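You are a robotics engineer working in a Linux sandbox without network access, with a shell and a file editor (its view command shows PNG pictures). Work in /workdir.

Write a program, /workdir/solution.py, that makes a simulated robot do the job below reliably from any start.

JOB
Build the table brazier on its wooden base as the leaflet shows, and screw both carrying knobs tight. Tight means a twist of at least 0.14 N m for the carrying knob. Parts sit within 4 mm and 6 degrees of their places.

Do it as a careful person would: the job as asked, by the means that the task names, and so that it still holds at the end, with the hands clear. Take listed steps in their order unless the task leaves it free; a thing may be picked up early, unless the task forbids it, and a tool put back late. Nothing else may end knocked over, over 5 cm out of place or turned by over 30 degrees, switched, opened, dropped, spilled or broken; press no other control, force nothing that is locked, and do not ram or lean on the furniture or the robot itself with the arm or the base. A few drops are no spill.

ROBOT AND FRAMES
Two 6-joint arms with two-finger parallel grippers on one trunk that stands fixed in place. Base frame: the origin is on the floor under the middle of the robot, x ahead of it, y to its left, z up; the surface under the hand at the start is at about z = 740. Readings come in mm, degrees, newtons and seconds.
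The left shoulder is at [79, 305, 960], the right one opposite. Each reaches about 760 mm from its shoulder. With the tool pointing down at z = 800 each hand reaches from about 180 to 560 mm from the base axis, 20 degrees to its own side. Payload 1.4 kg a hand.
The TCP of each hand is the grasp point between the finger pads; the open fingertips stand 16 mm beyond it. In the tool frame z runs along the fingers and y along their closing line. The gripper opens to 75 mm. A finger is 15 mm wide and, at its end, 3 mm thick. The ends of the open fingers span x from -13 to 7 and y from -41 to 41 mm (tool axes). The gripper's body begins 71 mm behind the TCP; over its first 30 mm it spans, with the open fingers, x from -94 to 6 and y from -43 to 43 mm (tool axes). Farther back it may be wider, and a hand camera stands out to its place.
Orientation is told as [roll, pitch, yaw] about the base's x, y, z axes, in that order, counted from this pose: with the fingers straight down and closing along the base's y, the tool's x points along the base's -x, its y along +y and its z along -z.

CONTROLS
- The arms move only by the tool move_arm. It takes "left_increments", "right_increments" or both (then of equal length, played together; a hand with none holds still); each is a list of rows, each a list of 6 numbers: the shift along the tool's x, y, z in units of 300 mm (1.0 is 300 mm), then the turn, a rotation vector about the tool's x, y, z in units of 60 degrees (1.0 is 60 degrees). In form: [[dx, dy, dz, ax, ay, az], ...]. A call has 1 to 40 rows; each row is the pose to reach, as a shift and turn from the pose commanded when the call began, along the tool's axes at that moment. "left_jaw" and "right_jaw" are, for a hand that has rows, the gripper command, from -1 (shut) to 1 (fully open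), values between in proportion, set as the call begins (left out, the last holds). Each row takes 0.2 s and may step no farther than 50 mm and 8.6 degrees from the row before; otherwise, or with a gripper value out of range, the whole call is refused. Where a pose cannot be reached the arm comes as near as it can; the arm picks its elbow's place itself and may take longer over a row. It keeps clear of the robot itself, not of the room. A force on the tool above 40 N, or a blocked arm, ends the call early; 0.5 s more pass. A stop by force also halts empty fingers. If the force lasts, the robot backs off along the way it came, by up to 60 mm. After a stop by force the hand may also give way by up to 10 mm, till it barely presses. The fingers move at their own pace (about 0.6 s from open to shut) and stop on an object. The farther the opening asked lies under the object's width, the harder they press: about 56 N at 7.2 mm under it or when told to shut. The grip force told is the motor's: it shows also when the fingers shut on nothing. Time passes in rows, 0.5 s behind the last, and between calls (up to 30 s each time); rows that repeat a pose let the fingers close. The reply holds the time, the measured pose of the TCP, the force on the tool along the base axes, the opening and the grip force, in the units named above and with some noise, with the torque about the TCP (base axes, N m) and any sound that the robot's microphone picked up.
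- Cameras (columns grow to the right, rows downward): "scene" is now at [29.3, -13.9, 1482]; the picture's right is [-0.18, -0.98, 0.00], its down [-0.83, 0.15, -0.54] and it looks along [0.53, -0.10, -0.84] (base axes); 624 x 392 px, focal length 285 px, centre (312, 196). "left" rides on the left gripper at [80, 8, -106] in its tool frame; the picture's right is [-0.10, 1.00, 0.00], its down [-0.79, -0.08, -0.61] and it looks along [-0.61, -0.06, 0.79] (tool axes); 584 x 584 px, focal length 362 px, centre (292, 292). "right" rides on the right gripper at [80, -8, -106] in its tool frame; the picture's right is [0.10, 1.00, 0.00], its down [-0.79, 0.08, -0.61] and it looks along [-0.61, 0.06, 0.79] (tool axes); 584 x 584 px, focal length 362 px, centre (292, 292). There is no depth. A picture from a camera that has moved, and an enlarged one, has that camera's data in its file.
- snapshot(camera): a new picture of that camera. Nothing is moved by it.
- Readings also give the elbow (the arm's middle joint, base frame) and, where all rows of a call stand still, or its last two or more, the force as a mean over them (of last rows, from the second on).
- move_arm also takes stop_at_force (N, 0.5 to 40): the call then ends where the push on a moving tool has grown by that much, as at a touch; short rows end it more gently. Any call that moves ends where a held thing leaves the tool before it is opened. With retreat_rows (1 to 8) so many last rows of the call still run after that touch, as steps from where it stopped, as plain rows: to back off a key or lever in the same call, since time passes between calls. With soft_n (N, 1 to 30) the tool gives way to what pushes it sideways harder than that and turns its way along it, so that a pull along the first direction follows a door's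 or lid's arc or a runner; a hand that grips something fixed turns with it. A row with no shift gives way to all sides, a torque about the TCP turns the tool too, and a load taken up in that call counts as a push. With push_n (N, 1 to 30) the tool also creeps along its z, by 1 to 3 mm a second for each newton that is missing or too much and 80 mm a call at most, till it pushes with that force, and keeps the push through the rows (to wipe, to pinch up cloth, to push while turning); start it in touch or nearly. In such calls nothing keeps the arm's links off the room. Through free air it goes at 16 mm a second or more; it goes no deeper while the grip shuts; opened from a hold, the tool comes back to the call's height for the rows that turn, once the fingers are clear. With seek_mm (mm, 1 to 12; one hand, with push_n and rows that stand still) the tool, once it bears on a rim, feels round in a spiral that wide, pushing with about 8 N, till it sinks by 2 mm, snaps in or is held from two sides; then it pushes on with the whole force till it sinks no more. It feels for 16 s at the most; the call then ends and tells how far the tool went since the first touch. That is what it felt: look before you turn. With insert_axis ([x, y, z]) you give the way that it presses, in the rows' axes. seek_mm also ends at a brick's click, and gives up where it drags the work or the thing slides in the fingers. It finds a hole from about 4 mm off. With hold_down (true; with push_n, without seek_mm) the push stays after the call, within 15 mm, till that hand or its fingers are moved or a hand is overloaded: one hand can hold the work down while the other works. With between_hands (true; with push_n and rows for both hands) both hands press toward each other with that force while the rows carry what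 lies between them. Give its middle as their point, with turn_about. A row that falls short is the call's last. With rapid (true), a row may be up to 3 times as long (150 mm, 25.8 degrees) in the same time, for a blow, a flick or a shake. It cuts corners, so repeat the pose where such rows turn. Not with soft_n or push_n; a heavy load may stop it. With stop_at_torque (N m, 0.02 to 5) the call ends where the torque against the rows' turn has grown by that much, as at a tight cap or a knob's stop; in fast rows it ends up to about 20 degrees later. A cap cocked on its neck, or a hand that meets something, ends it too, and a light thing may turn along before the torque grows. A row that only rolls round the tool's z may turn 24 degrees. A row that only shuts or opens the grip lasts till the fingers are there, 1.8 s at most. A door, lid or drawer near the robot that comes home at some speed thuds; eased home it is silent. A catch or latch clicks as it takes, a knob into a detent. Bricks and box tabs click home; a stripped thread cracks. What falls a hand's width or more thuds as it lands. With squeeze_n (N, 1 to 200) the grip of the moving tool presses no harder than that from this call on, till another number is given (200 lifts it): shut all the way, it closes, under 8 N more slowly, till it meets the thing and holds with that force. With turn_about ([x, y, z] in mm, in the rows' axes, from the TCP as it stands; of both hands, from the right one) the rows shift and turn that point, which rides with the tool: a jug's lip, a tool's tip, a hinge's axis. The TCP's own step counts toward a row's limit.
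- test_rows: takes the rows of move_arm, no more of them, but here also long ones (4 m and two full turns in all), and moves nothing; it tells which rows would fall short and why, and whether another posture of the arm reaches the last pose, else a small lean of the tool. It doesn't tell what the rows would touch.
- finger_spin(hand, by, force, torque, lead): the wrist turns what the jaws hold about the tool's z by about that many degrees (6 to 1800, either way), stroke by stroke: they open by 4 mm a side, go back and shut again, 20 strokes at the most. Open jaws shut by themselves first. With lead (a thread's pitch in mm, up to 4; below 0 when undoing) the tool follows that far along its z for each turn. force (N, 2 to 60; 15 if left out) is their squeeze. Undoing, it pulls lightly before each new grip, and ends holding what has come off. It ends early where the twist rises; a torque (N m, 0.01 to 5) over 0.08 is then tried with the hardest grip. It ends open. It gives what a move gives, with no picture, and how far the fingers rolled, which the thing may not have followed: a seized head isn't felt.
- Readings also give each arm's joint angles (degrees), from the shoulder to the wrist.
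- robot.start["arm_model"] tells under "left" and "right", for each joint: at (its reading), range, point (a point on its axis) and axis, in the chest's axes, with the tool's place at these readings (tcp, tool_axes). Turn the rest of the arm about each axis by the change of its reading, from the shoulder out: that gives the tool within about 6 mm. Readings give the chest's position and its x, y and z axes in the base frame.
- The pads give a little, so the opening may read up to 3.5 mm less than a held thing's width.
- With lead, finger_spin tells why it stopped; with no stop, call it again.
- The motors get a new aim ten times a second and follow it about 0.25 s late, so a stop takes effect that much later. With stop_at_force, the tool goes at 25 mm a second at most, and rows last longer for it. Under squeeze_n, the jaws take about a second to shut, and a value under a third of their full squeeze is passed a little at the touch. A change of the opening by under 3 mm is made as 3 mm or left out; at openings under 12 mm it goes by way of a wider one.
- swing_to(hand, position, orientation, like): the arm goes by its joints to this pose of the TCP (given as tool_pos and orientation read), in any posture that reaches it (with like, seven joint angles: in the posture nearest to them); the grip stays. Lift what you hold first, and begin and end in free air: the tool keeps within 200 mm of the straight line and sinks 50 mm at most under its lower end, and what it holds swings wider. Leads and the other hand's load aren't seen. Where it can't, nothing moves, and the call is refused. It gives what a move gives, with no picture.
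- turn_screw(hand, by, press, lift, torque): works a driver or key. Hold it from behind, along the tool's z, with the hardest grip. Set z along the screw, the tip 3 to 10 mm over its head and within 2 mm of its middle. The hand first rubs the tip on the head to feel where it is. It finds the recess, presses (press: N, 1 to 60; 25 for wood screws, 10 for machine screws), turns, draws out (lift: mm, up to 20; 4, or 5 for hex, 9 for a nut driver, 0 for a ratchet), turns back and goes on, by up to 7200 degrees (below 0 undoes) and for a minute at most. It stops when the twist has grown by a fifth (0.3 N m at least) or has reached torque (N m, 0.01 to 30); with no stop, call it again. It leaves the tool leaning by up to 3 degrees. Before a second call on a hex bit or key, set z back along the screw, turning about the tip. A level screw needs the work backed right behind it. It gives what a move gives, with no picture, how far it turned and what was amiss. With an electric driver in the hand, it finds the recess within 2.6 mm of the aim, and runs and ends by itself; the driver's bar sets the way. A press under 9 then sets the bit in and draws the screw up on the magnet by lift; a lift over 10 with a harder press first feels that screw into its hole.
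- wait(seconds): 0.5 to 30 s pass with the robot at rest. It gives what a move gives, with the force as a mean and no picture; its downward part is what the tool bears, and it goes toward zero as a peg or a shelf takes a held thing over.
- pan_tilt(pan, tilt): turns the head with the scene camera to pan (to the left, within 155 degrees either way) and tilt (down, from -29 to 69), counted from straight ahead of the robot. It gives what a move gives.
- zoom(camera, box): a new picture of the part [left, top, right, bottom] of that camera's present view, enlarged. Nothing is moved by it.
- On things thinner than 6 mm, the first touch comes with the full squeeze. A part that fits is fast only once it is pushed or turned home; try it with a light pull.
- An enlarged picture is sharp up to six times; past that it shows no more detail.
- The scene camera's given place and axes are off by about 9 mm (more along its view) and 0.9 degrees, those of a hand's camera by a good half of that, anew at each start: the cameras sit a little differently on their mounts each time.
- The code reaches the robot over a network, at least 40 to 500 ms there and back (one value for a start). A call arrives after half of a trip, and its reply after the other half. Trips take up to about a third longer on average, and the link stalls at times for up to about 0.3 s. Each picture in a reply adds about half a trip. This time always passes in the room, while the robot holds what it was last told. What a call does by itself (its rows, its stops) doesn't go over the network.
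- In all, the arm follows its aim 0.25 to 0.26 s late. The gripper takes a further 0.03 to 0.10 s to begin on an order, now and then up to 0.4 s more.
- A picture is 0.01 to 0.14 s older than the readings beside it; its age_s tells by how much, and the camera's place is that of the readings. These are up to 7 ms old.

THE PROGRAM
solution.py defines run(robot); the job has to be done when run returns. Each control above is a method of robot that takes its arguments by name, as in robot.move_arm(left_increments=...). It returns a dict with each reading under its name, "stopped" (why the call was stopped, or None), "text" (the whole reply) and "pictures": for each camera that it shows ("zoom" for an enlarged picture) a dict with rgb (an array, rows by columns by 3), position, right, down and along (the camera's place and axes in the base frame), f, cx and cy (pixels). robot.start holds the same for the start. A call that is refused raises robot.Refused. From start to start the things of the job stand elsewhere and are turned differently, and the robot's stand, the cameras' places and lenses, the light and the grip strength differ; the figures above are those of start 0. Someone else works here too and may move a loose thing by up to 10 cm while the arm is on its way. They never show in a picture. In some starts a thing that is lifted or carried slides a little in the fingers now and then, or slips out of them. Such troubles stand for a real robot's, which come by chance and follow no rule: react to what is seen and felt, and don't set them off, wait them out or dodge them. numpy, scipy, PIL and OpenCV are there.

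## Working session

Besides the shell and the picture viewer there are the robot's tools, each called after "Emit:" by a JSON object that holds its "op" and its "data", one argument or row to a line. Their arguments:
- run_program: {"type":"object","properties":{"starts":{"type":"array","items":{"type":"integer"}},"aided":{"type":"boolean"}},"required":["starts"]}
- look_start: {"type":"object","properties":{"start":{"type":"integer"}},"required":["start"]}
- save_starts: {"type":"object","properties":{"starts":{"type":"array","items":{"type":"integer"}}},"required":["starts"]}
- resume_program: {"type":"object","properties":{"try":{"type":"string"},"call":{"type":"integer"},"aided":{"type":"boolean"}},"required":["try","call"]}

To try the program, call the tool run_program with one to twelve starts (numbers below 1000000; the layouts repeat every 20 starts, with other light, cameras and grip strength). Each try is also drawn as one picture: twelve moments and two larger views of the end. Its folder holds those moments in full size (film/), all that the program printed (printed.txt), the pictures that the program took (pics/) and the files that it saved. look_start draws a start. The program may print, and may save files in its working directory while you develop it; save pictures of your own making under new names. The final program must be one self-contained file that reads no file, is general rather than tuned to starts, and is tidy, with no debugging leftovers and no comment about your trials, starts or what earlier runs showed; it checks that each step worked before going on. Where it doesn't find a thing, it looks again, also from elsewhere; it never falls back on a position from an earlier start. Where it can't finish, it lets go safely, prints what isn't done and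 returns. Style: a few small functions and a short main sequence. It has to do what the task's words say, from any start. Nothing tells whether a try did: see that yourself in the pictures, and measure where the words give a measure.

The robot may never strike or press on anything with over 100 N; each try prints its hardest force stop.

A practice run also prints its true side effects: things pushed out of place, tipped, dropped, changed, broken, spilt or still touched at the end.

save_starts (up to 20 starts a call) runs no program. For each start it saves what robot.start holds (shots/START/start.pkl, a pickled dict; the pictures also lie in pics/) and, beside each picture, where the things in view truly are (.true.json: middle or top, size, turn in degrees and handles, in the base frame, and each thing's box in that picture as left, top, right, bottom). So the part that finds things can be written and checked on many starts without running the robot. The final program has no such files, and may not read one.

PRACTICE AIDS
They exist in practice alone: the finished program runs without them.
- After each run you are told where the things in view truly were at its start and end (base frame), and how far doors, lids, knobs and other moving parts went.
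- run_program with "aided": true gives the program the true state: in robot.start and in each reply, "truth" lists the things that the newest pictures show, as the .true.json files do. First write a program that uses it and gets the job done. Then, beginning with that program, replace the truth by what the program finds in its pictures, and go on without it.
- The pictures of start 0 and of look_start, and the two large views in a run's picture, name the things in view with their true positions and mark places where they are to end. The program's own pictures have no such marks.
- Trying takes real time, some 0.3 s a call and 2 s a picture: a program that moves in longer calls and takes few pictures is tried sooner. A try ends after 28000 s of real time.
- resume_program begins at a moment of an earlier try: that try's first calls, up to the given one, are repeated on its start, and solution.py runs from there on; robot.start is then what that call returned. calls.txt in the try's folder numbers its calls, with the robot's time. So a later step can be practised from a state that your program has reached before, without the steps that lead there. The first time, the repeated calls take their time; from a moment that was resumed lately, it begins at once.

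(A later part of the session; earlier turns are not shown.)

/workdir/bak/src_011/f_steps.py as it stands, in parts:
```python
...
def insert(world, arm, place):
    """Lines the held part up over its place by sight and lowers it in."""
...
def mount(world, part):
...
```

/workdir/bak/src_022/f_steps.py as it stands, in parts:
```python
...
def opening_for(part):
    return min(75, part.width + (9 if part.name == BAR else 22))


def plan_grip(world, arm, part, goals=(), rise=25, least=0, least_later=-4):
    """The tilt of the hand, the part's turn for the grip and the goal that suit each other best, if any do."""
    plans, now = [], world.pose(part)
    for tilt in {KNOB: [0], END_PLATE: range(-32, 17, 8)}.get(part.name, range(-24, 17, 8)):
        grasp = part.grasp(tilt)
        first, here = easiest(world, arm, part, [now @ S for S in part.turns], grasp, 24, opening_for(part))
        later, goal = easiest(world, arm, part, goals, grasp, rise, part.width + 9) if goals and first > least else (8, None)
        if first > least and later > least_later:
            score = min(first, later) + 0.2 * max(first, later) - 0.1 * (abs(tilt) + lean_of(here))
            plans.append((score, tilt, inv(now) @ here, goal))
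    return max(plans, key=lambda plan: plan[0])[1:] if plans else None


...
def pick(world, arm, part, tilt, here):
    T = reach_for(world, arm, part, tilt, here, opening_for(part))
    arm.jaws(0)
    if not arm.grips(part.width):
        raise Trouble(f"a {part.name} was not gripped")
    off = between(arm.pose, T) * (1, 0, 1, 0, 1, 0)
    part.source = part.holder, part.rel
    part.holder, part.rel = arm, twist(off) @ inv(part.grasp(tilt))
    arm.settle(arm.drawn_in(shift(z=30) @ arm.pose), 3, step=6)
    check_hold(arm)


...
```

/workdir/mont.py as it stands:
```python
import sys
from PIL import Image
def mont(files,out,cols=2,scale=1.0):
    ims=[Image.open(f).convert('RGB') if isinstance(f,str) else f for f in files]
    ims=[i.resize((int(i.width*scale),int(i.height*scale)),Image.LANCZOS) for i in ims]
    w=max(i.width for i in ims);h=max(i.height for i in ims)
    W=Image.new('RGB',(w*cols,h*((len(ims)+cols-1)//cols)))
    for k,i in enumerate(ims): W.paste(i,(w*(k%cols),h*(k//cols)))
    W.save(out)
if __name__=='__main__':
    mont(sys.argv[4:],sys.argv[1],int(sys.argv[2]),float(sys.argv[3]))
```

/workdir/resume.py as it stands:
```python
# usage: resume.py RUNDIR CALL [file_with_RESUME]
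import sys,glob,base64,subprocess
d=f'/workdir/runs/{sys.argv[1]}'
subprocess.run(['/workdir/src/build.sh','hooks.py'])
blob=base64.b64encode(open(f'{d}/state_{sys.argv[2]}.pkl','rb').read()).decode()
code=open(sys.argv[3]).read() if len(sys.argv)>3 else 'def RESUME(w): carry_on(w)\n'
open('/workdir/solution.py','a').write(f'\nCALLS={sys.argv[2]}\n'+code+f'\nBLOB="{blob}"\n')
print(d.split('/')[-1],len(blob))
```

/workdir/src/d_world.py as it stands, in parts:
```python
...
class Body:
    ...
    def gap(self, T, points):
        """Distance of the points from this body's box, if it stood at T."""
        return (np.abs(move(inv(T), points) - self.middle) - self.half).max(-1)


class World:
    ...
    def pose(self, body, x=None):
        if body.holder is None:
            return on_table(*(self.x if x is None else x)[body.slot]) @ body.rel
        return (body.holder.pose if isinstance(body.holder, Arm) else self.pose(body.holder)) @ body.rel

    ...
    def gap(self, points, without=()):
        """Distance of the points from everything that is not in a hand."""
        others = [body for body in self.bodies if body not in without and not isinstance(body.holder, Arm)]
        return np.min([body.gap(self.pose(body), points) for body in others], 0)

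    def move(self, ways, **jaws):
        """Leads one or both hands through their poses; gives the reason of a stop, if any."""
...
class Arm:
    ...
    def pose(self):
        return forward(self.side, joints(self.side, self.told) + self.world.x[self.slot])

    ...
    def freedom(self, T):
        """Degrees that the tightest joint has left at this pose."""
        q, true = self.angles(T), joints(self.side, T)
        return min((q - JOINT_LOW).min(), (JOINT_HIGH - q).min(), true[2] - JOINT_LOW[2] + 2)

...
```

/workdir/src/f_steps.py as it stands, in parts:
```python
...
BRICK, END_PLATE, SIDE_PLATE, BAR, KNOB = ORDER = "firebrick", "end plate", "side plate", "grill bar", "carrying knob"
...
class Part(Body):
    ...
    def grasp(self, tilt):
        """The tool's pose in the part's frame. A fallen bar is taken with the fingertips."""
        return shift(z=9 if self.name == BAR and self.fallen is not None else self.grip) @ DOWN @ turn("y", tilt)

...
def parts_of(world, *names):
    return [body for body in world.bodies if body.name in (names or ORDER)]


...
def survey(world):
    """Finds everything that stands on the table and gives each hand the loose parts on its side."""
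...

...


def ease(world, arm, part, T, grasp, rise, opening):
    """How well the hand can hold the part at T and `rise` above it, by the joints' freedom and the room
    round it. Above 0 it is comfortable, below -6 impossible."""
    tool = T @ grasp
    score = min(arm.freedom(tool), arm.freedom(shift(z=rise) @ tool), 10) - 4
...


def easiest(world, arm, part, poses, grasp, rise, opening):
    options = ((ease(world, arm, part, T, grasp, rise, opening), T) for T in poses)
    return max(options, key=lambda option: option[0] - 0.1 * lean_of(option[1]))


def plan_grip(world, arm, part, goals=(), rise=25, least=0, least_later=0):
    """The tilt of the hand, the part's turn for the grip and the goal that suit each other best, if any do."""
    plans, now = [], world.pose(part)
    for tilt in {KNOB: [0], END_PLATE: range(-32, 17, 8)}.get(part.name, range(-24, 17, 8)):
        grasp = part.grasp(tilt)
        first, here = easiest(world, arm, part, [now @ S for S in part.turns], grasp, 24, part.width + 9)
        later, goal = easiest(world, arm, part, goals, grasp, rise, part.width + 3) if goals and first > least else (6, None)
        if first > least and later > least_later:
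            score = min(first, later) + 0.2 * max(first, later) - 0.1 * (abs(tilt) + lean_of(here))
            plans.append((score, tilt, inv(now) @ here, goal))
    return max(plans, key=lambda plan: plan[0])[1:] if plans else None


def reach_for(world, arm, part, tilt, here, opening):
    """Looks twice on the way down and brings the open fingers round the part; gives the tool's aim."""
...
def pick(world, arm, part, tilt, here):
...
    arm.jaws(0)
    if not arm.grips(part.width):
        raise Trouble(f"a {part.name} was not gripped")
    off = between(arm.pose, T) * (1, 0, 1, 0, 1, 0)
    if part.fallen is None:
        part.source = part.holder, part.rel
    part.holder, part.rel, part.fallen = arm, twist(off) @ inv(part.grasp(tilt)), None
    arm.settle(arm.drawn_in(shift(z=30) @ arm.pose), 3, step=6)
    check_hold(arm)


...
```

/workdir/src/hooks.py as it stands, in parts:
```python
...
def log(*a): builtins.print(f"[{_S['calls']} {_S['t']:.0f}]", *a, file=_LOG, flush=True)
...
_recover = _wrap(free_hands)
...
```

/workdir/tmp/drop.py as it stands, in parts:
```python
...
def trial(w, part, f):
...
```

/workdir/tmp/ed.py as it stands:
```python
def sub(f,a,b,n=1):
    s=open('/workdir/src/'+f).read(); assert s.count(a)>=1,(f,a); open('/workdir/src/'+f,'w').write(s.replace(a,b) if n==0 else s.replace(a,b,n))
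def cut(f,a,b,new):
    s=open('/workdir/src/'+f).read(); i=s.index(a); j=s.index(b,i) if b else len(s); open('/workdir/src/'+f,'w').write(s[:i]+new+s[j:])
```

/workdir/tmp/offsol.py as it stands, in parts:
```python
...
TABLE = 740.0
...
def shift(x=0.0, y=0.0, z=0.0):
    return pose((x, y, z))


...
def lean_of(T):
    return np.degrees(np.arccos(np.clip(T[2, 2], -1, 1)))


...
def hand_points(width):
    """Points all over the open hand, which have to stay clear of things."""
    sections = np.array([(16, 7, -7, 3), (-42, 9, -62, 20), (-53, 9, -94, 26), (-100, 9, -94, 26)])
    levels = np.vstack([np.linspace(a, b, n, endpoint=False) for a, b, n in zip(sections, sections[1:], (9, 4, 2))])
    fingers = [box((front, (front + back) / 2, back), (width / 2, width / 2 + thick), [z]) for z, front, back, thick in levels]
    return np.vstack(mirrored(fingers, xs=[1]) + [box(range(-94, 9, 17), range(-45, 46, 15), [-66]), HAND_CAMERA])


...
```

Emit:
{"op": "resume_program", "data": {
  "try": "022_start52",
  "call": 142,
  "aided": true
}}

```text
start 52: the program ran to its end; ended at 656 s after 247 calls; force stops 0; side effects: grill base is still touched; picture: runs/027_start52/film.png
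truly, at the start (base frame, mm): brazier base middle [519.0, -24.0, 763.0], turned -91.0 degrees; firebrick middle [335.0, 277.0, 751.0], turned 107.0 degrees; firebrick middle [328.0, 116.0, 751.0], turned -120.0 degrees; firebrick middle [315.0, -229.0, 751.0], turned 110.0 degrees; firebrick middle [363.0, -403.0, 751.0], turned -51.0 degrees; notched end plate middle [475.0, 358.0, 792.0], turned -111.0 degrees; side plate middle [561.0, 326.0, 781.0], turned -111.0 degrees; notched end plate middle [518.0, 342.0, 792.0], turned -111.0 degrees; side plate middle [604.0, 310.0, 781.0], turned -111.0 degrees; grill bar middle [459.0, -368.0, 767.0], turned -83.0 degrees; grill bar middle [499.0, -363.0, 767.0], turned -83.0 degrees; grill bar middle [538.0, -358.0, 767.0], turned -83.0 degrees; grill bar middle [578.0, -353.0, 767.0], turned -83.0 degrees; grill bar middle [618.0, -348.0, 767.0], turned -83.0 degrees; grill bar middle [658.0, -343.0, 767.0], turned -83.0 degrees; carrying knob middle [349.0, -47.0, 758.0], turned 32.0 degrees
truly, at the end (base frame, mm): brazier base middle [373.0, 36.0, 763.0], turned -88.0 degrees; firebrick middle [405.0, 88.0, 775.0], turned 92.0 degrees; firebrick middle [336.0, 85.0, 775.0], turned -88.0 degrees; firebrick middle [389.0, -179.0, 751.0], turned 175.0 degrees; firebrick middle [363.0, -403.0, 751.0], turned -51.0 degrees; notched end plate middle [475.0, 358.0, 792.0], turned -111.0 degrees; side plate middle [561.0, 326.0, 781.0], turned -111.0 degrees; notched end plate middle [518.0, 342.0, 792.0], turned -111.0 degrees; side plate middle [604.0, 310.0, 781.0], turned -111.0 degrees; grill bar middle [459.0, -368.0, 767.0], turned -83.0 degrees; grill bar middle [499.0, -363.0, 767.0], turned -83.0 degrees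; grill bar middle [538.0, -358.0, 767.0], turned -83.0 degrees; grill bar middle [578.0, -353.0, 767.0], turned -83.0 degrees; grill bar middle [618.0, -348.0, 767.0], turned -83.0 degrees; grill bar middle [658.0, -343.0, 767.0], turned -83.0 degrees; carrying knob middle [331.0, 488.0, 758.0], turned 33.0 degrees
Traceback (most recent call last):
  File "solution.py", line 1704, in run
    try: RESUME(_load(robot, BLOB, CALLS)) if "RESUME" in globals() else _run(robot)
         ~~~~~~^^^^^^^^^^^^^^^^^^^^^^^^^^^
  File "solution.py", line 1741, in RESUME
    trial(w, part, f)
    ~~~~~^^^^^^^^^^^^
  File "solution.py", line 1737, in trial
    raise Trouble("gave up")
<run_path>.Trouble: gave up
```

```bash
cd /workdir; cat > tl.sh <<'E'
#!/bin/sh
R=${1:-$(ls /workdir/runs | tail -1)}; echo $R
grep "DROP\|TRUE\|TEXT\|STOP\|Error\|> find_\|RECOV\|SETBACK\|> pick\|> mount\|> lower\|Trouble" /workdir/runs/$R/log.txt | awk '!s[substr($0,index($0,"]"))]++' | sed -E 's/ +/ /g; s/\[ /[/g; s/([0-9]\.[0-9])[0-9]+/\1/g' | cut -c1-140
E
chmod +x tl.sh; ./tl.sh
```

```text
027_start52
[155 302] -> pick 53.6 [0.5 0. -23.3 0. 0.2 0. ]
[157 307] DROPPED firebrick 0.7 of 21 rows at [398.6 149.7 793.4]
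[165 321] TRUE firebrick [405.0, 167.0, 790.0] 88.0 24
[165 321] TRUE firebrick [325.0, 401.0, 751.0] 1.0 0
[165 321] TRUE firebrick [315.0, -229.0, 751.0] 110.0 0
[165 321] TRUE firebrick [363.0, -403.0, 751.0] -51.0 0
[171 322] -> find_seated False
[172 322] -> find_fallen True [396.1 157.3 803.7] -93.0 25.8
[190 358] -> pick 53.6 [0.6 0. -23.7 0. -0.1 0. ]
[202 375] -> lower 1.7 [-1.3 0.4 1.7 0.9 -1. -0.1] aim [-51. 35.]
[207 381] -> mount [-0.1 0.1 0.4 0. -0. -0. ]
[207 381] RECOVERED 0
[220 402] -> pick 53.6 [0.9 0. -23.1 0. 0. 0. ]
[222 408] DROPPED firebrick 0.9 of 25 rows at [351. 112.5 854.7]
[230 421] TRUE firebrick [405.0, 88.0, 775.0] 92.0 0
[230 421] TRUE firebrick [354.0, 116.0, 797.0] -78.0 0
[237 422] -> find_fallen True [353.1 110. 794.9] -78.1 2.8
[254 456] -> pick 53.8 [-1. 0. -25.2 0. 0.4 0. ]
[266 470] -> lower 1.4 [-2. 1. 1.4 0.5 -0.6 -0.2] aim [-51. -35.]
[271 476] -> mount [-0.3 0.2 0.4 0.1 -0. -0. ]
[284 504] -> pick 53.6 [0.5 0. -23.5 0. 0.1 0. ]
[286 511] DROPPED firebrick 0.6 of 47 rows at [376.8 -127.5 796.3]
[294 524] TRUE firebrick [336.0, 85.0, 775.0] -88.0 0
[294 524] TRUE firebrick [389.0, -179.0, 751.0] 175.0 0
[301 526] -> find_fallen True [383.1 -185.6 752.4] -5.9 0.3
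[320 560] SETBACK something is in the way of the right hand
[335 574] -> find_fallen True [383.1 -185.6 752.3] -6.0 0.4
[369 622] -> find_fallen True [383.3 -185.6 751.9] -5.9 0.1
 raise Trouble("gave up")
<run_path>.Trouble: gave up
```

```bash
cd /workdir; python - <<'E'
import sys; sys.path.insert(0,'tmp')
from ed import *
cut('f_steps.py','def ease(','def plan_grip','''def room(world, part, tool, opening):
    """How far the open hand is from the table and from all things but the part and what lies under it."""
    points, below = move(tool, hand_points(opening)), (*tool[:2, 3], TABLE + 5)
    under = [body for body in world.bodies if not isinstance(body, Part) and body.gap(world.pose(body), below) < 0]
    return min(world.gap(points, under + [part, part.holder]).min(), points[:, 2].min() - TABLE + 10)


def ease(world, arm, part, T, grasp, rise, opening):
    """How well the hand can hold the part at T and `rise` above it, by the joints' freedom and the room
    round it. Above 0 it is comfortable, below -6 impossible."""
    tool = T @ grasp
    score = min(arm.freedom(tool), arm.freedom(shift(z=rise) @ tool), 10) - 4
    return min(score, room(world, part, tool, opening) - 2) if score > -6 else score


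def easiest(world, arm, part, poses, grasp, rise, opening):
    options = ((ease(world, arm, part, T, grasp, rise, opening), T) for T in poses)
    return max(options, key=lambda option: option[0] - 0.1 * lean_of(option[1]))


''')
sub('f_steps.py','grasp, 24, opening_for(part))','grasp, 24, part.width + 9)')
sub('f_steps.py','''    T = reach_for(world, arm, part, tilt, here, opening_for(part))
''','''    tool = world.pose(part) @ here @ part.grasp(tilt)
    spare = next((s for s in (21, 15) if room(world, part, tool, part.width + s) > 4), 9)
    T = reach_for(world, arm, part, tilt, here, part.width + spare)
''')
E
W=260 python dev/dry.py 0 40 | sed 's/(SLIDE, base[^)]*)[^)]*)/B/; s/(SLIDE, plate rack[^)]*)/P/g; s/(SLIDE, bar rack/(BR/g; s/(stroke, [0-9]*)//g; s/(in, gri, 2)//' | grep "FAIL\|("; cat tmp/drop.py > tmp/r3.py; cat >> tmp/r3.py <<'E'
def RESUME(w):
    P = parts_of(w, END_PLATE, SIDE_PLATE); B = parts_of(w, BRICK)
    _recover(w); survey(w); mount(w, B[2]); B[2].done = True
    for part, f in ((B[3], 0.95), (P[0], 0.0), (P[1], 0.0), (P[2], 0.0)):
        trial(w, part, f)
E
python resume.py 027_start52 286 tmp/r3.py
```

```text
0 ok moved 5 9s B (pk, end, -32, 44, 0) P (hit, right, [pick], grill bar, bar rack) 
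1 ok moved 3 8s B P (hit, right, [pick], grill bar, bar rack) P
2 ok moved 3 8s B (hit, right, [pick], grill bar, bar rack) 
4 ok moved 4 9s B P (hit, right, [pick], grill bar, bar rack)  P
6 ok moved 2 8s B P (hit, right, [pick], grill bar, bar rack) P
7 ok moved 4 10s B P (hit, right, [pick], grill bar, bar rack) P
9 ok moved 3 9s B P (hit, right, [pick], grill bar, bar rack) P
11 ok moved 4 9s B P (hit, right, [pick], grill bar, bar rack) 
12 ok moved 4 9s B P (hit, right, [pick], grill bar, bar rack) P
14 ok moved 3 9s B P (hit, right, [pick], grill bar, bar rack) P
16 ok moved 4 9s B P (hit, right, [pick], grill bar, bar rack) P
17 ok moved 4 9s B P (hit, right, [pick], grill bar, bar rack) P
19 ok moved 4 9s B P (hit, right, [pick], grill bar, bar rack) P
20 ok moved 6 10s B (pk, end, -32, 47, 0) P (hit, right, [pick], grill bar, bar rack) P
21 ok moved 3 8s B P (hit, right, [pick], grill bar, bar rack) P
22 ok moved 3 8s B (hit, right, [pick], grill bar, bar rack) 
24 ok moved 4 8s B P (hit, right, [pick], grill bar, bar rack)  P
25 ok moved 3 8s B P (hit, right, [pick], grill bar, bar rack) P
26 ok moved 2 8s B P (hit, right, [pick], grill bar, bar rack) P
27 ok moved 5 9s B P (hit, right, [pick], grill bar, bar rack) P
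29 ok moved 3 8s B P (hit, right, [pick], grill bar, bar rack) P
31 ok moved 4 9s B P (hit, right, [pick], grill bar, bar rack) 
32 ok moved 5 9s B P (hit, right, [pick], grill bar, bar rack) P
34 ok moved 4 9s B P (hit, right, [pick], grill bar, bar rack) P
36 ok moved 4 8s B P (hit, right, [pick], grill bar, bar rack) P
39 ok moved 4 9s B (pk, end, -32, 14, 0) P (hit, right, [pick], grill bar, bar rack) P
027_start52 188764
```

Emit:
{"op": "resume_program", "data": {
  "try": "027_start52",
  "call": 286,
  "aided": true
}}

```text
start 52: the program ran to its end; ended at 722 s after 127 calls; force stops 0; side effects: none; picture: runs/028_start52/film.png
truly, at the start (base frame, mm): brazier base middle [519.0, -24.0, 763.0], turned -91.0 degrees; firebrick middle [335.0, 277.0, 751.0], turned 107.0 degrees; firebrick middle [328.0, 116.0, 751.0], turned -120.0 degrees; firebrick middle [315.0, -229.0, 751.0], turned 110.0 degrees; firebrick middle [363.0, -403.0, 751.0], turned -51.0 degrees; notched end plate middle [475.0, 358.0, 792.0], turned -111.0 degrees; side plate middle [561.0, 326.0, 781.0], turned -111.0 degrees; notched end plate middle [518.0, 342.0, 792.0], turned -111.0 degrees; side plate middle [604.0, 310.0, 781.0], turned -111.0 degrees; grill bar middle [459.0, -368.0, 767.0], turned -83.0 degrees; grill bar middle [499.0, -363.0, 767.0], turned -83.0 degrees; grill bar middle [538.0, -358.0, 767.0], turned -83.0 degrees; grill bar middle [578.0, -353.0, 767.0], turned -83.0 degrees; grill bar middle [618.0, -348.0, 767.0], turned -83.0 degrees; grill bar middle [658.0, -343.0, 767.0], turned -83.0 degrees; carrying knob middle [349.0, -47.0, 758.0], turned 32.0 degrees
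truly, at the end (base frame, mm): brazier base middle [373.0, 35.0, 763.0], turned -88.0 degrees; firebrick middle [334.0, 277.0, 751.0], turned 107.0 degrees; firebrick middle [325.0, 401.0, 751.0], turned 1.0 degrees; firebrick middle [410.0, -15.0, 775.0], turned -88.0 degrees; firebrick middle [340.0, -17.0, 775.0], turned 93.0 degrees; notched end plate middle [475.0, 358.0, 792.0], turned -111.0 degrees; side plate middle [561.0, 326.0, 781.0], turned -111.0 degrees; notched end plate middle [518.0, 342.0, 792.0], turned -111.0 degrees; side plate middle [604.0, 310.0, 781.0], turned -111.0 degrees; grill bar middle [459.0, -368.0, 767.0], turned -83.0 degrees; grill bar middle [499.0, -363.0, 767.0], turned -83.0 degrees; grill bar middle [538.0, -358.0, 767.0], turned -83.0 degrees; grill bar middle [578.0, -353.0, 767.0], turned -83.0 degrees; grill bar middle [618.0, -348.0, 767.0], turned -83.0 degrees; grill bar middle [658.0, -343.0, 767.0], turned -83.0 degrees; carrying knob middle [331.0, 488.0, 758.0], turned 33.0 degrees
Traceback (most recent call last):
  File "solution.py", line 1062, in reach_for
    T = world.locate(arm.look(), part)
  File "solution.py", line 608, in locate
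    return self.locate_in(view, self.measure(view, part.holder, doubt), part, part.play)
           ~~~~~~~~~~~~~~^^^^^^^^^^^^^^^^^^^^^^^^^^^^^^^^^^^^^^^^^^^^^^^^^^^^^^^^^^^^^^^
  File "solution.py", line 625, in locate_in
    raise Trouble(f"a {part.name} is not on the {holder.name}")
<run_path>.Trouble: a end plate is not on the plate rack
```

```bash
cd /workdir; ./tl.sh
```

```text
028_start52
[299 529] -> find_seated False
[300 529] -> find_fallen True [383.1 -161.7 766.7] 2.1 28.4
[324 569] -> pick 53.8 [1.4 0. -22.2 0. -0.5 0. ]
[341 593] -> lower 1.4 [0.3 -0.8 1.4 -0.6 -1. -0.1] aim [51. 35.]
[346 600] -> mount [-0.3 -0.1 0.2 -0. 0. -0. ]
[359 622] -> pick 53.6 [-0.1 0. -22.8 0. -0.2 0. ]
[361 630] DROPPED firebrick 0.9 of 33 rows at [351.6 -46.1 805.9]
[370 650] TRUE firebrick [334.0, 277.0, 751.0] 107.0 0
[370 650] TRUE firebrick [325.0, 401.0, 751.0] 1.0 0
[370 650] TRUE firebrick [410.0, -15.0, 775.0] -88.0 0
[370 650] TRUE firebrick [357.0, -42.0, 797.0] 82.0 0
[377 651] -> find_fallen True [347.2 -47.2 811.3] 81.5 4.4
[392 685] -> pick 53.8 [0.3 0. -22.9 0. -0.2 0. ]
[402 697] -> lower -1.5 [-0.4 0.1 -1.5 -0.5 -1.2 0.4] aim [51. -35.]
[407 704] -> mount [-1. -0. 0. 0. 0.2 0.5]
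[407 704] RECOVERED 0
 raise Trouble(f"a {part.name} is not on the {holder.name}")
<run_path>.Trouble: a end plate is not on the plate rack
```

```bash
cd /workdir; python - <<'E'
import sys; sys.path.insert(0,'tmp')
from ed import *
sub('f_steps.py','if room(world, part, tool, part.width + s) > 4), 9)','if part.name != BAR and room(world, part, tool, part.width + s) > 4), 9)')
E
R=runs/028_start52; grep -n -B8 "TROUBLE in pick" $R/log.txt | sed -E 's/ sd \[[^]]*\]//; s/ +/ /g; s/\[ /[/g' | cut -c1-140; N=$(grep -o "fit [0-9]*" $R/log.txt | tail -1 | cut -d' ' -f2); python mont.py tmp/a.png 2 0.9 $R/f$(printf %03d $((N-2))).jpg $R/f$(printf %03d $N).jpg; head -3 runs/027_start52/calls.txt; wc -l runs/027_start52/calls.txt
```

```text
191-[407 704] fit 121 n=1 share 0.62 w 191 d [-1. -0. 0. 0. 0.2 0.5] 0.2s
192-[407 704] -> mount [-1. -0. 0. 0. 0.2 0.5]
193-[407 704] RECOVERED 0
194-[407 704] pick left end plate -16 [0. 0. 0. 180.]
195-[411 720] fit 122 n=61 share 0.69 w 56 d [-2.2 -3. -1.2 -0.2 0. 0.2] 0.4s
196-[411 720] fit 123 n=11 share 0.75 w 13 d [0.1 -0.1 -0. -0.5 -0. 0.1] 0.2s
197-[413 722] fit 124 n=61 share 0.70 w 32 d [-0.5 -1.3 -0.6 -0.1 0. -0. ] 0.3s
198-[413 722] fit 125 n=11 share 0.00 w 0 d [0. 0. 0. 0. 0. 0.] 0.0s
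199:[413 722] TROUBLE in pick a end plate is not on the plate rack
1 3.9 s move_arm
2 5.3 s move_arm
3 5.4 s snapshot
389 runs/027_start52/calls.txt
```

View /workdir/tmp/a.png

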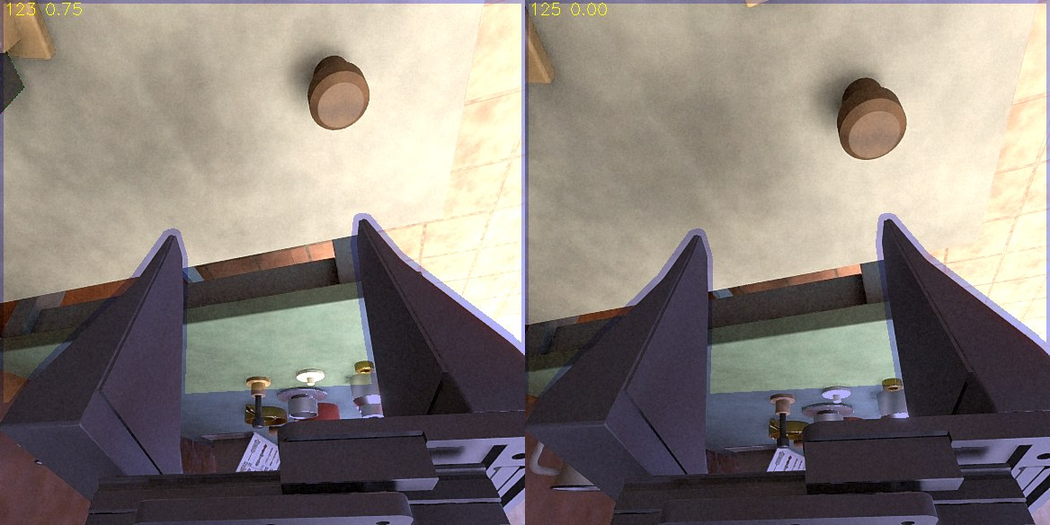

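```bash
cd /workdir; wc -l src/*.py; sed -n 170,215p runs/028_start52/log.txt | cut -c1-260
```

```text
  133 src/a_geometry.py
  156 src/b_models.py
  173 src/c_fitting.py
  300 src/d_world.py
  161 src/e_search.py
  426 src/f_steps.py
  246 src/g_build.py
  112 src/hooks.py
 1707 total
[379 651]    fit 113 n=2 share 0.63 w 252 d [-0.   0.   0.3  0.   0.  -0.2] sd [0.2 0.4 0.5 0.1 0.1 2.6] 0.2s
[379 651]   -> find True [ 278. -457.  740.   -1.]
[379 651] CHECKPOINT firebrick 379
[379 651] mount  firebrick
[379 651] pick  right firebrick 0 [0. 0. 0. 0.]
[382 672]    fit 114 n=1 share 0.60 w 220 d [  0.7  -7.7 -11.6  -1.7   1.    0.3] sd [0.3 0.4 0.6 1.2 0.6 0.2] 0.3s
[384 674]    fit 115 n=1 share 0.55 w 221 d [ 0.2  0.6 -1.6 -2.1 -0.6 -0. ] sd [0.2 0.3 0.4 0.9 0.4 0.2] 0.3s
[387 678]    settle 2 err [-1.   0.1  1.5  0.3 -0.1  0. ] bias [-0.7 -1.2 -7.   0.7 -0.5 -0.1] q [ 45.  40.  69.  70.  -1. -37.]
[389 680]    settle 2 err [ 0.8  0.6 -0.1  0.2 -0.  -0.2] bias [-0.3 -1.  -4.   0.3 -0.2 -0.2] q [ 45.  42.  72.  65.  -1. -37.]
[392 685]    settle 2 err [-0.4 -0.5  0.8  0.1  0.  -0.2] bias [ -1.4  -1.2 -12.6   0.6  -0.7  -0.3] q [ 45.  40.  69.  71.  -1. -37.]
[392 685]   -> pick 53.8 [  0.3   0.  -22.9   0.   -0.2   0. ]
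[392 685] insert  right base [ 51. -35.  24. 180.]
[394 687]    fit 116 n=1 share 0.74 w 79 d [-1.5  0.1  1.   0.  -1.2  0.3] sd [0.2 0.2 0.4 0.3 0.4 0.2] 0.2s
[394 687]    fit 117 n=21 share 0.45 w 728 d [-2.3 -0.2  2.1 -0.7  0.   0.2] sd [0.2 0.1 0.2 0.2 0.2 0.1] 0.5s
[396 690]    settle 2 err [-0.2 -0.7 -1.3 -0.  -0.2  0. ] bias [ -1.4  -1.6 -10.3   0.6  -0.4  -0.4] q [ 50.  43.  68.  69.  -1. -42.]
[397 690]    fit 118 n=1 share 0.74 w 79 d [-0.  -0.   0.1  0.  -0.1  0.1] sd [0.2 0.2 0.4 0.3 0.4 0.2] 0.2s
[397 690]    fit 119 n=21 share 0.45 w 695 d [-0.6 -0.7  2.1 -0.5 -0.   0.1] sd [0.2 0.1 0.3 0.2 0.2 0.1] 0.5s
[399 692]    settle 2 err [-0.8  0.  -0.7 -0.2 -0.2 -0.1] bias [-0.9 -1.6 -8.6  0.8 -0.1 -0.4] q [ 50.  43.  69.  68.  -0. -42.]
[399 692] lower right [369.  30. 742. -88.] [ 51. -35.  24. 180.] 26
[402 697]   -> lower -1.5 [-0.4  0.1 -1.5 -0.5 -1.2  0.4] aim [ 51. -35.]
[407 704]    fit 120 n=22 share 0.48 w 1052 d [-0.2 -0.3  1.4 -0.4 -0.1  0. ] sd [0.1 0.1 0.2 0.1 0.1 0.1] 0.6s
[407 704]    fit 121 n=1 share 0.62 w 191 d [-1.  -0.   0.   0.   0.2  0.5] sd [0.2 0.1 0.2 0.3 0.2 0.2] 0.2s
[407 704]   -> mount [-1.  -0.   0.   0.   0.2  0.5]
[407 704] RECOVERED 0
[407 704] pick  left end plate -16 [  0.   0.   0. 180.]
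[411 720]    fit 122 n=61 share 0.69 w 56 d [-2.2 -3.  -1.2 -0.2  0.   0.2] sd [1.2 1.1 1.9 0.4 0.4 0.7] 0.4s
[411 720]    fit 123 n=11 share 0.75 w 13 d [ 0.1 -0.1 -0.  -0.5 -0.   0.1] sd [0.5 0.3 0.3 1.6 0.2 0.3] 0.2s
[413 722]    fit 124 n=61 share 0.70 w 32 d [-0.5 -1.3 -0.6 -0.1  0.  -0. ] sd [1.4 1.2 1.9 0.4 0.4 0.8] 0.3s
[413 722]    fit 125 n=11 share 0.00 w 0 d [0. 0. 0. 0. 0. 0.] sd [0.7 0.4 0.3 2.  0.2 0.3] 0.0s
[413 722]   TROUBLE in pick a end plate is not on the plate rack
[413 722] Traceback (most recent call last):
  File "solution.py", line 1705, in run
    try: RESUME(_load(robot, BLOB, CALLS)) if "RESUME" in globals() else _run(robot)
         ~~~~~~^^^^^^^^^^^^^^^^^^^^^^^^^^^
  File "solution.py", line 1743, in RESUME
    trial(w, part, f)
    ~~~~~^^^^^^^^^^^^
  File "solution.py", line 1729, in trial
    arm = drop_on_way(w, part, f)
  File "solution.py", line 1712, in drop_on_way
    arm = fetch(w, part, [w.pose(w.base) @ place for place in places])
  File "solution.py", line 1418, in fetch
    pick(world, arm, part, *plan[:2])
    ~~~~^^^^^^^^^^^^^^^^^^^^^^^^^^^^^
  File "solution.py", line 1637, in g
    try: r = f(*a, **k)
```

```bash
cd /workdir; cat src/a_geometry.py src/b_models.py
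```

```text
"""Builds the table brazier: firebricks, end plates, side plates, grill bars, carrying knobs.

Things are found by colour in the head camera's picture and then measured by fitting a model
of their edges to the pictures. The same fits calibrate the arms and the cameras. The base and
the racks are slid into reach where the hands cannot work on them; the racks are slid back.

Lengths are in mm, angles in degrees, poses are 4 x 4 matrices. A part's own x runs along its
length, its y across the faces that are gripped and its z upward.
"""
from contextlib import suppress
from itertools import product

import cv2
import numpy as np
from numpy.linalg import norm
from scipy.ndimage import maximum_filter1d
from scipy.spatial import ConvexHull
from scipy.spatial.transform import Rotation

TABLE = 740.0


class Trouble(Exception):
    """A step did not come out as it should."""


# ---------------------------------------------------------------- poses

def pose(position, axes=np.eye(3)):
    T = np.eye(4)
    T[:3, :3], T[:3, 3] = axes, position
    return T


def shift(x=0.0, y=0.0, z=0.0):
    return pose((x, y, z))


def turn(axis, angle):
    i, j = {"x": (1, 2), "y": (2, 0), "z": (0, 1)}[axis]
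    T = np.eye(4)
    T[i, i] = T[j, j] = np.cos(np.radians(angle))
    T[j, i] = np.sin(np.radians(angle))
    T[i, j] = -T[j, i]
    return T


def inv(T):
    return pose(-T[:3, :3].T @ T[:3, 3], T[:3, :3].T)


def move(T, points):
    return np.asarray(points, float) @ T[:3, :3].T + T[:3, 3]


def twist(x):
    """The pose of a shift x[:3] and a rotation vector x[3:]."""
    return pose(x[:3], Rotation.from_rotvec(x[3:], degrees=True).as_matrix())


def between(A, B):
    """The twist that leads from pose A to pose B, in A's axes."""
    D = inv(A) @ B
    return np.r_[D[:3, 3], Rotation.from_matrix(D[:3, :3]).as_rotvec(degrees=True)]


def steps(A, B, length, angle=7.0):
    """Poses on the straight way from A to B, without A."""
    x = between(A, B)
    n = int(max(norm(x[:3]) / length, norm(x[3:]) / angle)) + 1
    return [A @ twist(x * k / n) for k in range(1, n + 1)]


def on_table(x, y, yaw):
    return shift(x, y, TABLE) @ turn("z", yaw)


def yaw_of(T):
    return np.degrees(np.arctan2(T[1, 0], T[0, 0]))


def lean_of(T):
    return np.degrees(np.arccos(np.clip(T[2, 2], -1, 1)))


def spread(*deviations):
    return np.diag(np.square(deviations, dtype=float))


def slope(function, n):
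    """Derivative at zero of a function from n numbers to a pose."""
    T = function(np.zeros(n))
    return np.array([between(T, function(e * 1e-3)) * 1e3 for e in np.eye(n)]).T


# ---------------------------------------------------------------- kinematics

DOWN = turn("y", 180)
LINKS = np.array([264.0, 252.25, 74.0])
WRIST_TO_TCP = np.array([44.0, 0.0, 166.33])
JOINT_LOW = np.array([-135, -80, 23, -70, -80, -117])
JOINT_HIGH = np.array([135, 112, 155, 100, 80, 117])


def hub(side):
    return np.array([60.0, 300.0 * side, 960.0])


def joint_places(side, q):
    """Where the shoulder, the elbow and the two wrist joints are."""
    lean = np.radians(np.cumsum(q[1:4]))
    out, up = (np.r_[0, np.cumsum(LINKS * f(lean))] for f in (np.sin, np.cos))
    return hub(side) + move(turn("z", q[0]), np.c_[20 + out, 0 * out, up])


def forward(side, q):
    wrist = turn("z", q[0]) @ turn("y", sum(q[1:4])) @ turn("x", q[4]) @ turn("z", q[5])
    return pose(joint_places(side, q)[-1]) @ wrist @ pose(WRIST_TO_TCP)


def joints(side, T):
    """Joint angles for a tool pose; out of reach, the elbow comes out straight."""
    w = move(T, -WRIST_TO_TCP) - hub(side)
    swing = np.degrees(np.arctan2(w[1], w[0]))
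    R = turn("z", -swing) @ T
    pitch = np.arctan2(R[0, 2], R[2, 2]) % (2 * np.pi)
    u, v = norm(w[:2]) - 20 - LINKS[2] * np.sin(pitch), w[2] - LINKS[2] * np.cos(pitch)
    bend = np.arccos(np.clip((u * u + v * v - LINKS[:2] @ LINKS[:2]) / (2 * LINKS[:2].prod()), -1, 1))
    lift = np.arctan2(u, v) - np.arctan2(LINKS[1] * np.sin(bend), LINKS[0] + LINKS[1] * np.cos(bend))
    rest = [lift, bend, pitch - lift - bend, -np.arcsin(np.clip(R[1, 2], -1, 1)), np.arctan2(R[1, 0], R[1, 1])]
    return np.r_[swing, np.degrees(rest)]


# ---------------------------------------------------------------- models of the things

PLAIN, WOOD, STEEL, GREEN, DARK = (0, 0, 0), (0, 1, 0), (0, -1, 0), (0, 0, 1), (-1, 0, 0)
YELLOW, BROWN = (0, 0.9, 0.4), (-0.7, 0.7, 0)
EDGE_SAMPLE = np.dtype([(name, float, 3) for name in ("at", "along", "face1", "face2", "tint")] + [("weight", float)])


class Shape:
    """Convex solids with samples along their edges. A tint tells how a solid differs from its
    background in brightness, warmth and greenness."""

    def __init__(self, solids, planes, edges):
        self.solids, self.planes, self.edges = solids, planes, edges

    def inside(self, points, own=-1):
        return np.any([((points @ h[:, :3].T + h[:, 3]).max(1) < -1e-3) & (own != k)
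                       for k, h in enumerate(self.planes)], 0)

    def hides(self, eye, points):
        hidden = np.zeros(len(points), bool)
        for h in self.planes:
            a, b = h[:, :3] @ eye + h[:, 3] + 0.15, points @ h[:, :3].T + h[:, 3] + 0.15
            k = np.flatnonzero(~((a > 0) & (b > 0)).any(1))
            t = a / np.where(np.abs(a - b[k]) < 1e-9, 1e-9, a - b[k])
            hidden[k] |= np.where(a > 0, t, 0).max(1) < np.where(b[k] > 0, t, 1).min(1)
        return hidden

    def placed(self, T):
        edges = self.edges.copy()
        edges["at"] = move(T, edges["at"])
        for name in ("along", "face1", "face2"):
            edges[name] = edges[name] @ T[:3, :3].T
        return Shape([move(T, s) for s in self.solids], [h @ inv(T) for h in self.planes], edges)

    def untinted(self):
        edges = self.edges.copy()
        edges["tint"] = 0
        return Shape(self.solids, self.planes, edges)

    def __add__(self, other):
        return Shape(self.solids + other.solids, self.planes + other.planes, np.r_[self.edges, other.edges])


def shape_of(*groups, spacing=3.0):
    """A shape from (tint, solids) groups, without the edges where solids merge."""
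    solids, planes, rows, owner = [], [], [], []
    for tint, corners in ((tint, corners) for tint, group in groups for corners in group):
        hull = ConvexHull(corners)
        for i, m in product(range(len(hull.simplices)), range(3)):
            j = hull.neighbors[i, m]
            faces = hull.equations[[i, j], :3]
            if j > i and faces[0] @ faces[1] < 0.9999:
                a, b = corners[np.delete(hull.simplices[i], m)]
                length = norm(b - a)
                n = max(1, round(length / spacing))
                rows += [(a + (k + 0.5) / n * (b - a), (b - a) / length, *faces, tint, length / n / spacing)
                         for k in range(n)]
                owner += [len(solids)] * n
        solids.append(corners)
        planes.append(np.unique(hull.equations.round(5), axis=0))
    shape = Shape(solids, planes, np.array(rows, EDGE_SAMPLE))
    at, face1, face2, owner = shape.edges["at"], shape.edges["face1"], shape.edges["face2"], np.array(owner)
    merged = shape.inside(at + 0.1 * (face1 + face2))
    for a, b in ((face1, face2), (face2, face1)):
        beyond = b - a * (a * b).sum(1)[:, None]
        beyond = at + 0.4 * beyond / norm(beyond, axis=1)[:, None]
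        merged |= shape.inside(beyond - 0.1 * a, owner) & ~shape.inside(beyond + 0.1 * a, owner)
    return Shape(solids, planes, shape.edges[~merged])


def box(xs, ys, zs):
    return np.array(list(product(xs, ys, zs)), float)


def block(x, y, bottom, top):
    return box((-x, x), (-y, y), (bottom, top))


def lathe(*profile, n=24):
    angles = np.arange(n) * 2 * np.pi / n
    return np.array([[r * np.cos(a), r * np.sin(a), z] for r, z in profile for a in angles])


def tooth(x0, x1, root, tip, cut0, cut1, cut_height, half=1.5):
    """A piece of plate from x0 to x1 whose corners at the tip are cut off."""
    shoulder = tip - np.sign(tip - root) * cut_height
    corners = [(x0, root), (x1, root), (x1, shoulder), (x1 - cut1, tip), (x0 + cut0, tip), (x0, shoulder)]
    return np.array([[x, y, z] for x, z in corners for y in (-half, half)], float)


def mirrored(solids, xs=(1, -1), ys=(1, -1)):
    return [s * (x, y, 1) for s in solids for x in xs for y in ys]


def base_shape():
    ways = np.array([w for w in product((0, 1, 2.4), repeat=3) if w.count(1) and sum(w) < 3.5])
    corner = (170, 91, 5.6) + 5 * ways / norm(ways, axis=1)[:, None]
    board = np.vstack(mirrored([corner, corner * (1, 1, -1)])) + (0, 0, 10.6)
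    holders = [tooth(108, 112, 24, 46, 2.3, 0, 4, 45), tooth(100, 104, 24, 46, 0, 2.3, 4, 45)]
    ridges = [tooth(3, 7, 24, 29, 0, 2, 4, 96)[:, [1, 0, 2]], tooth(63.2, 67.4, 24, 29, 2, 0, 4, 96)[:, [1, 0, 2]],
              box((-1, 1), (8, 62), (24, 28))]
    lug = tooth(87, 91, 24, 38, 2.5, 0, 5, 6)[:, [1, 0, 2]] + (106, 0, 0)
    stud = lathe((4, 21.2), (4, 31.5), (3, 33.5), n=12) + (150, 0, 0)
    fittings = mirrored(holders + [stud], ys=[1]) + mirrored(ridges, xs=[1]) + mirrored([lug])
    return shape_of((WOOD, [board]), (STEEL, [block(118, 92, 21.2, 24)]), (PLAIN, fittings))


def end_plate_shape():
    teeth = [tooth(23 * k - 5.9, 23 * k + 5.9, 77, 84, 1.2, 1.2, 2.6) for k in range(-2, 3)]
    ends = mirrored([tooth(63.1, 71.8, 77, 84, 1.2, 2, 3), tooth(76.2, 86, 43.5, 84, 2, 0, 4)], ys=[1])
    return shape_of((PLAIN, [block(86, 1.5, 0, 43.5), block(71.8, 1.5, 43.5, 77)] + teeth + ends))


def side_plate_shape():
    feet = [tooth(-103.8, 103.8, 34.5, 0, 3.4, 3.4, 3.5)] + mirrored([tooth(108.2, 120, 34.5, 0, 3.4, 0, 3.5)], ys=[1])
    vents = [block(2.5, 1.9, 22, 44) + (25 * k, 0, 0) for k in range(-3, 4)]
    return shape_of((GREEN, [block(120, 1.5, 34.5, 62)] + feet), ((0, 0, -1), vents))


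def bar_shape():
    return shape_of((PLAIN, [lathe((5, -120), (5, 120), n=16)[:, [2, 0, 1]]]))


def knob_shape():
    return shape_of((BROWN, [lathe((11, 0), (9, 14)), lathe((9, 14), (16, 21), (16, 32), (11.5, 37))]), spacing=1.5)


def plate_rack_shape():
    blocks = [box((36, 60), (y + 2 * s, y + 13 * s), (10, 30)) for y in (23, 69) for s in (1, -1)]
    return shape_of((WOOD, [block(70, 92, 0, 10)]), (PLAIN, mirrored(blocks)))


def bar_rack_shape():
    return shape_of((WOOD, [block(80, 112, 0, 8)]), (PLAIN, mirrored([box((59, 75), (-112, 112), (8, 26.5))], ys=[1])))


FINGER = [(13.5, 6.7, -5.5, 2.75), (-13.7, 7.4, -25.8, 6.9), (-49.6, 8.5, -47.2, 20.5), (-64.5, 6.2, -62, 26)]
GRIPPER_BODY = box((-94, 8), (-75, 75), (-100, -60))
HAND_CAMERA = box((55, 110), (-30, 30), (-140, -88))


def finger_solids(width):
    """The fingers in the tool's frame, from their sections (z, front x, back x, thickness)."""
    cuts = [np.array([[x, width / 2 + y, z] for x, y in ((front, 0), (front, thick), (back, 0), (back, 0.8 * thick))])
            for z, front, back, thick in FINGER]
    return mirrored([np.vstack(cuts[k:k + 2]) for k in range(3)], xs=[1])


def hand_points(width):
    """Points all over the open hand, which have to stay clear of things."""
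    sections = np.array([(16, 7, -7, 3), (-42, 9, -62, 20), (-53, 9, -94, 26), (-100, 9, -94, 26)])
    levels = np.vstack([np.linspace(a, b, n, endpoint=False) for a, b, n in zip(sections, sections[1:], (9, 4, 2))])
    fingers = [box((front, (front + back) / 2, back), (width / 2, width / 2 + thick), [z]) for z, front, back, thick in levels]
    return np.vstack(mirrored(fingers, xs=[1]) + [box(range(-94, 9, 17), range(-45, 46, 15), [-66]), HAND_CAMERA])
```

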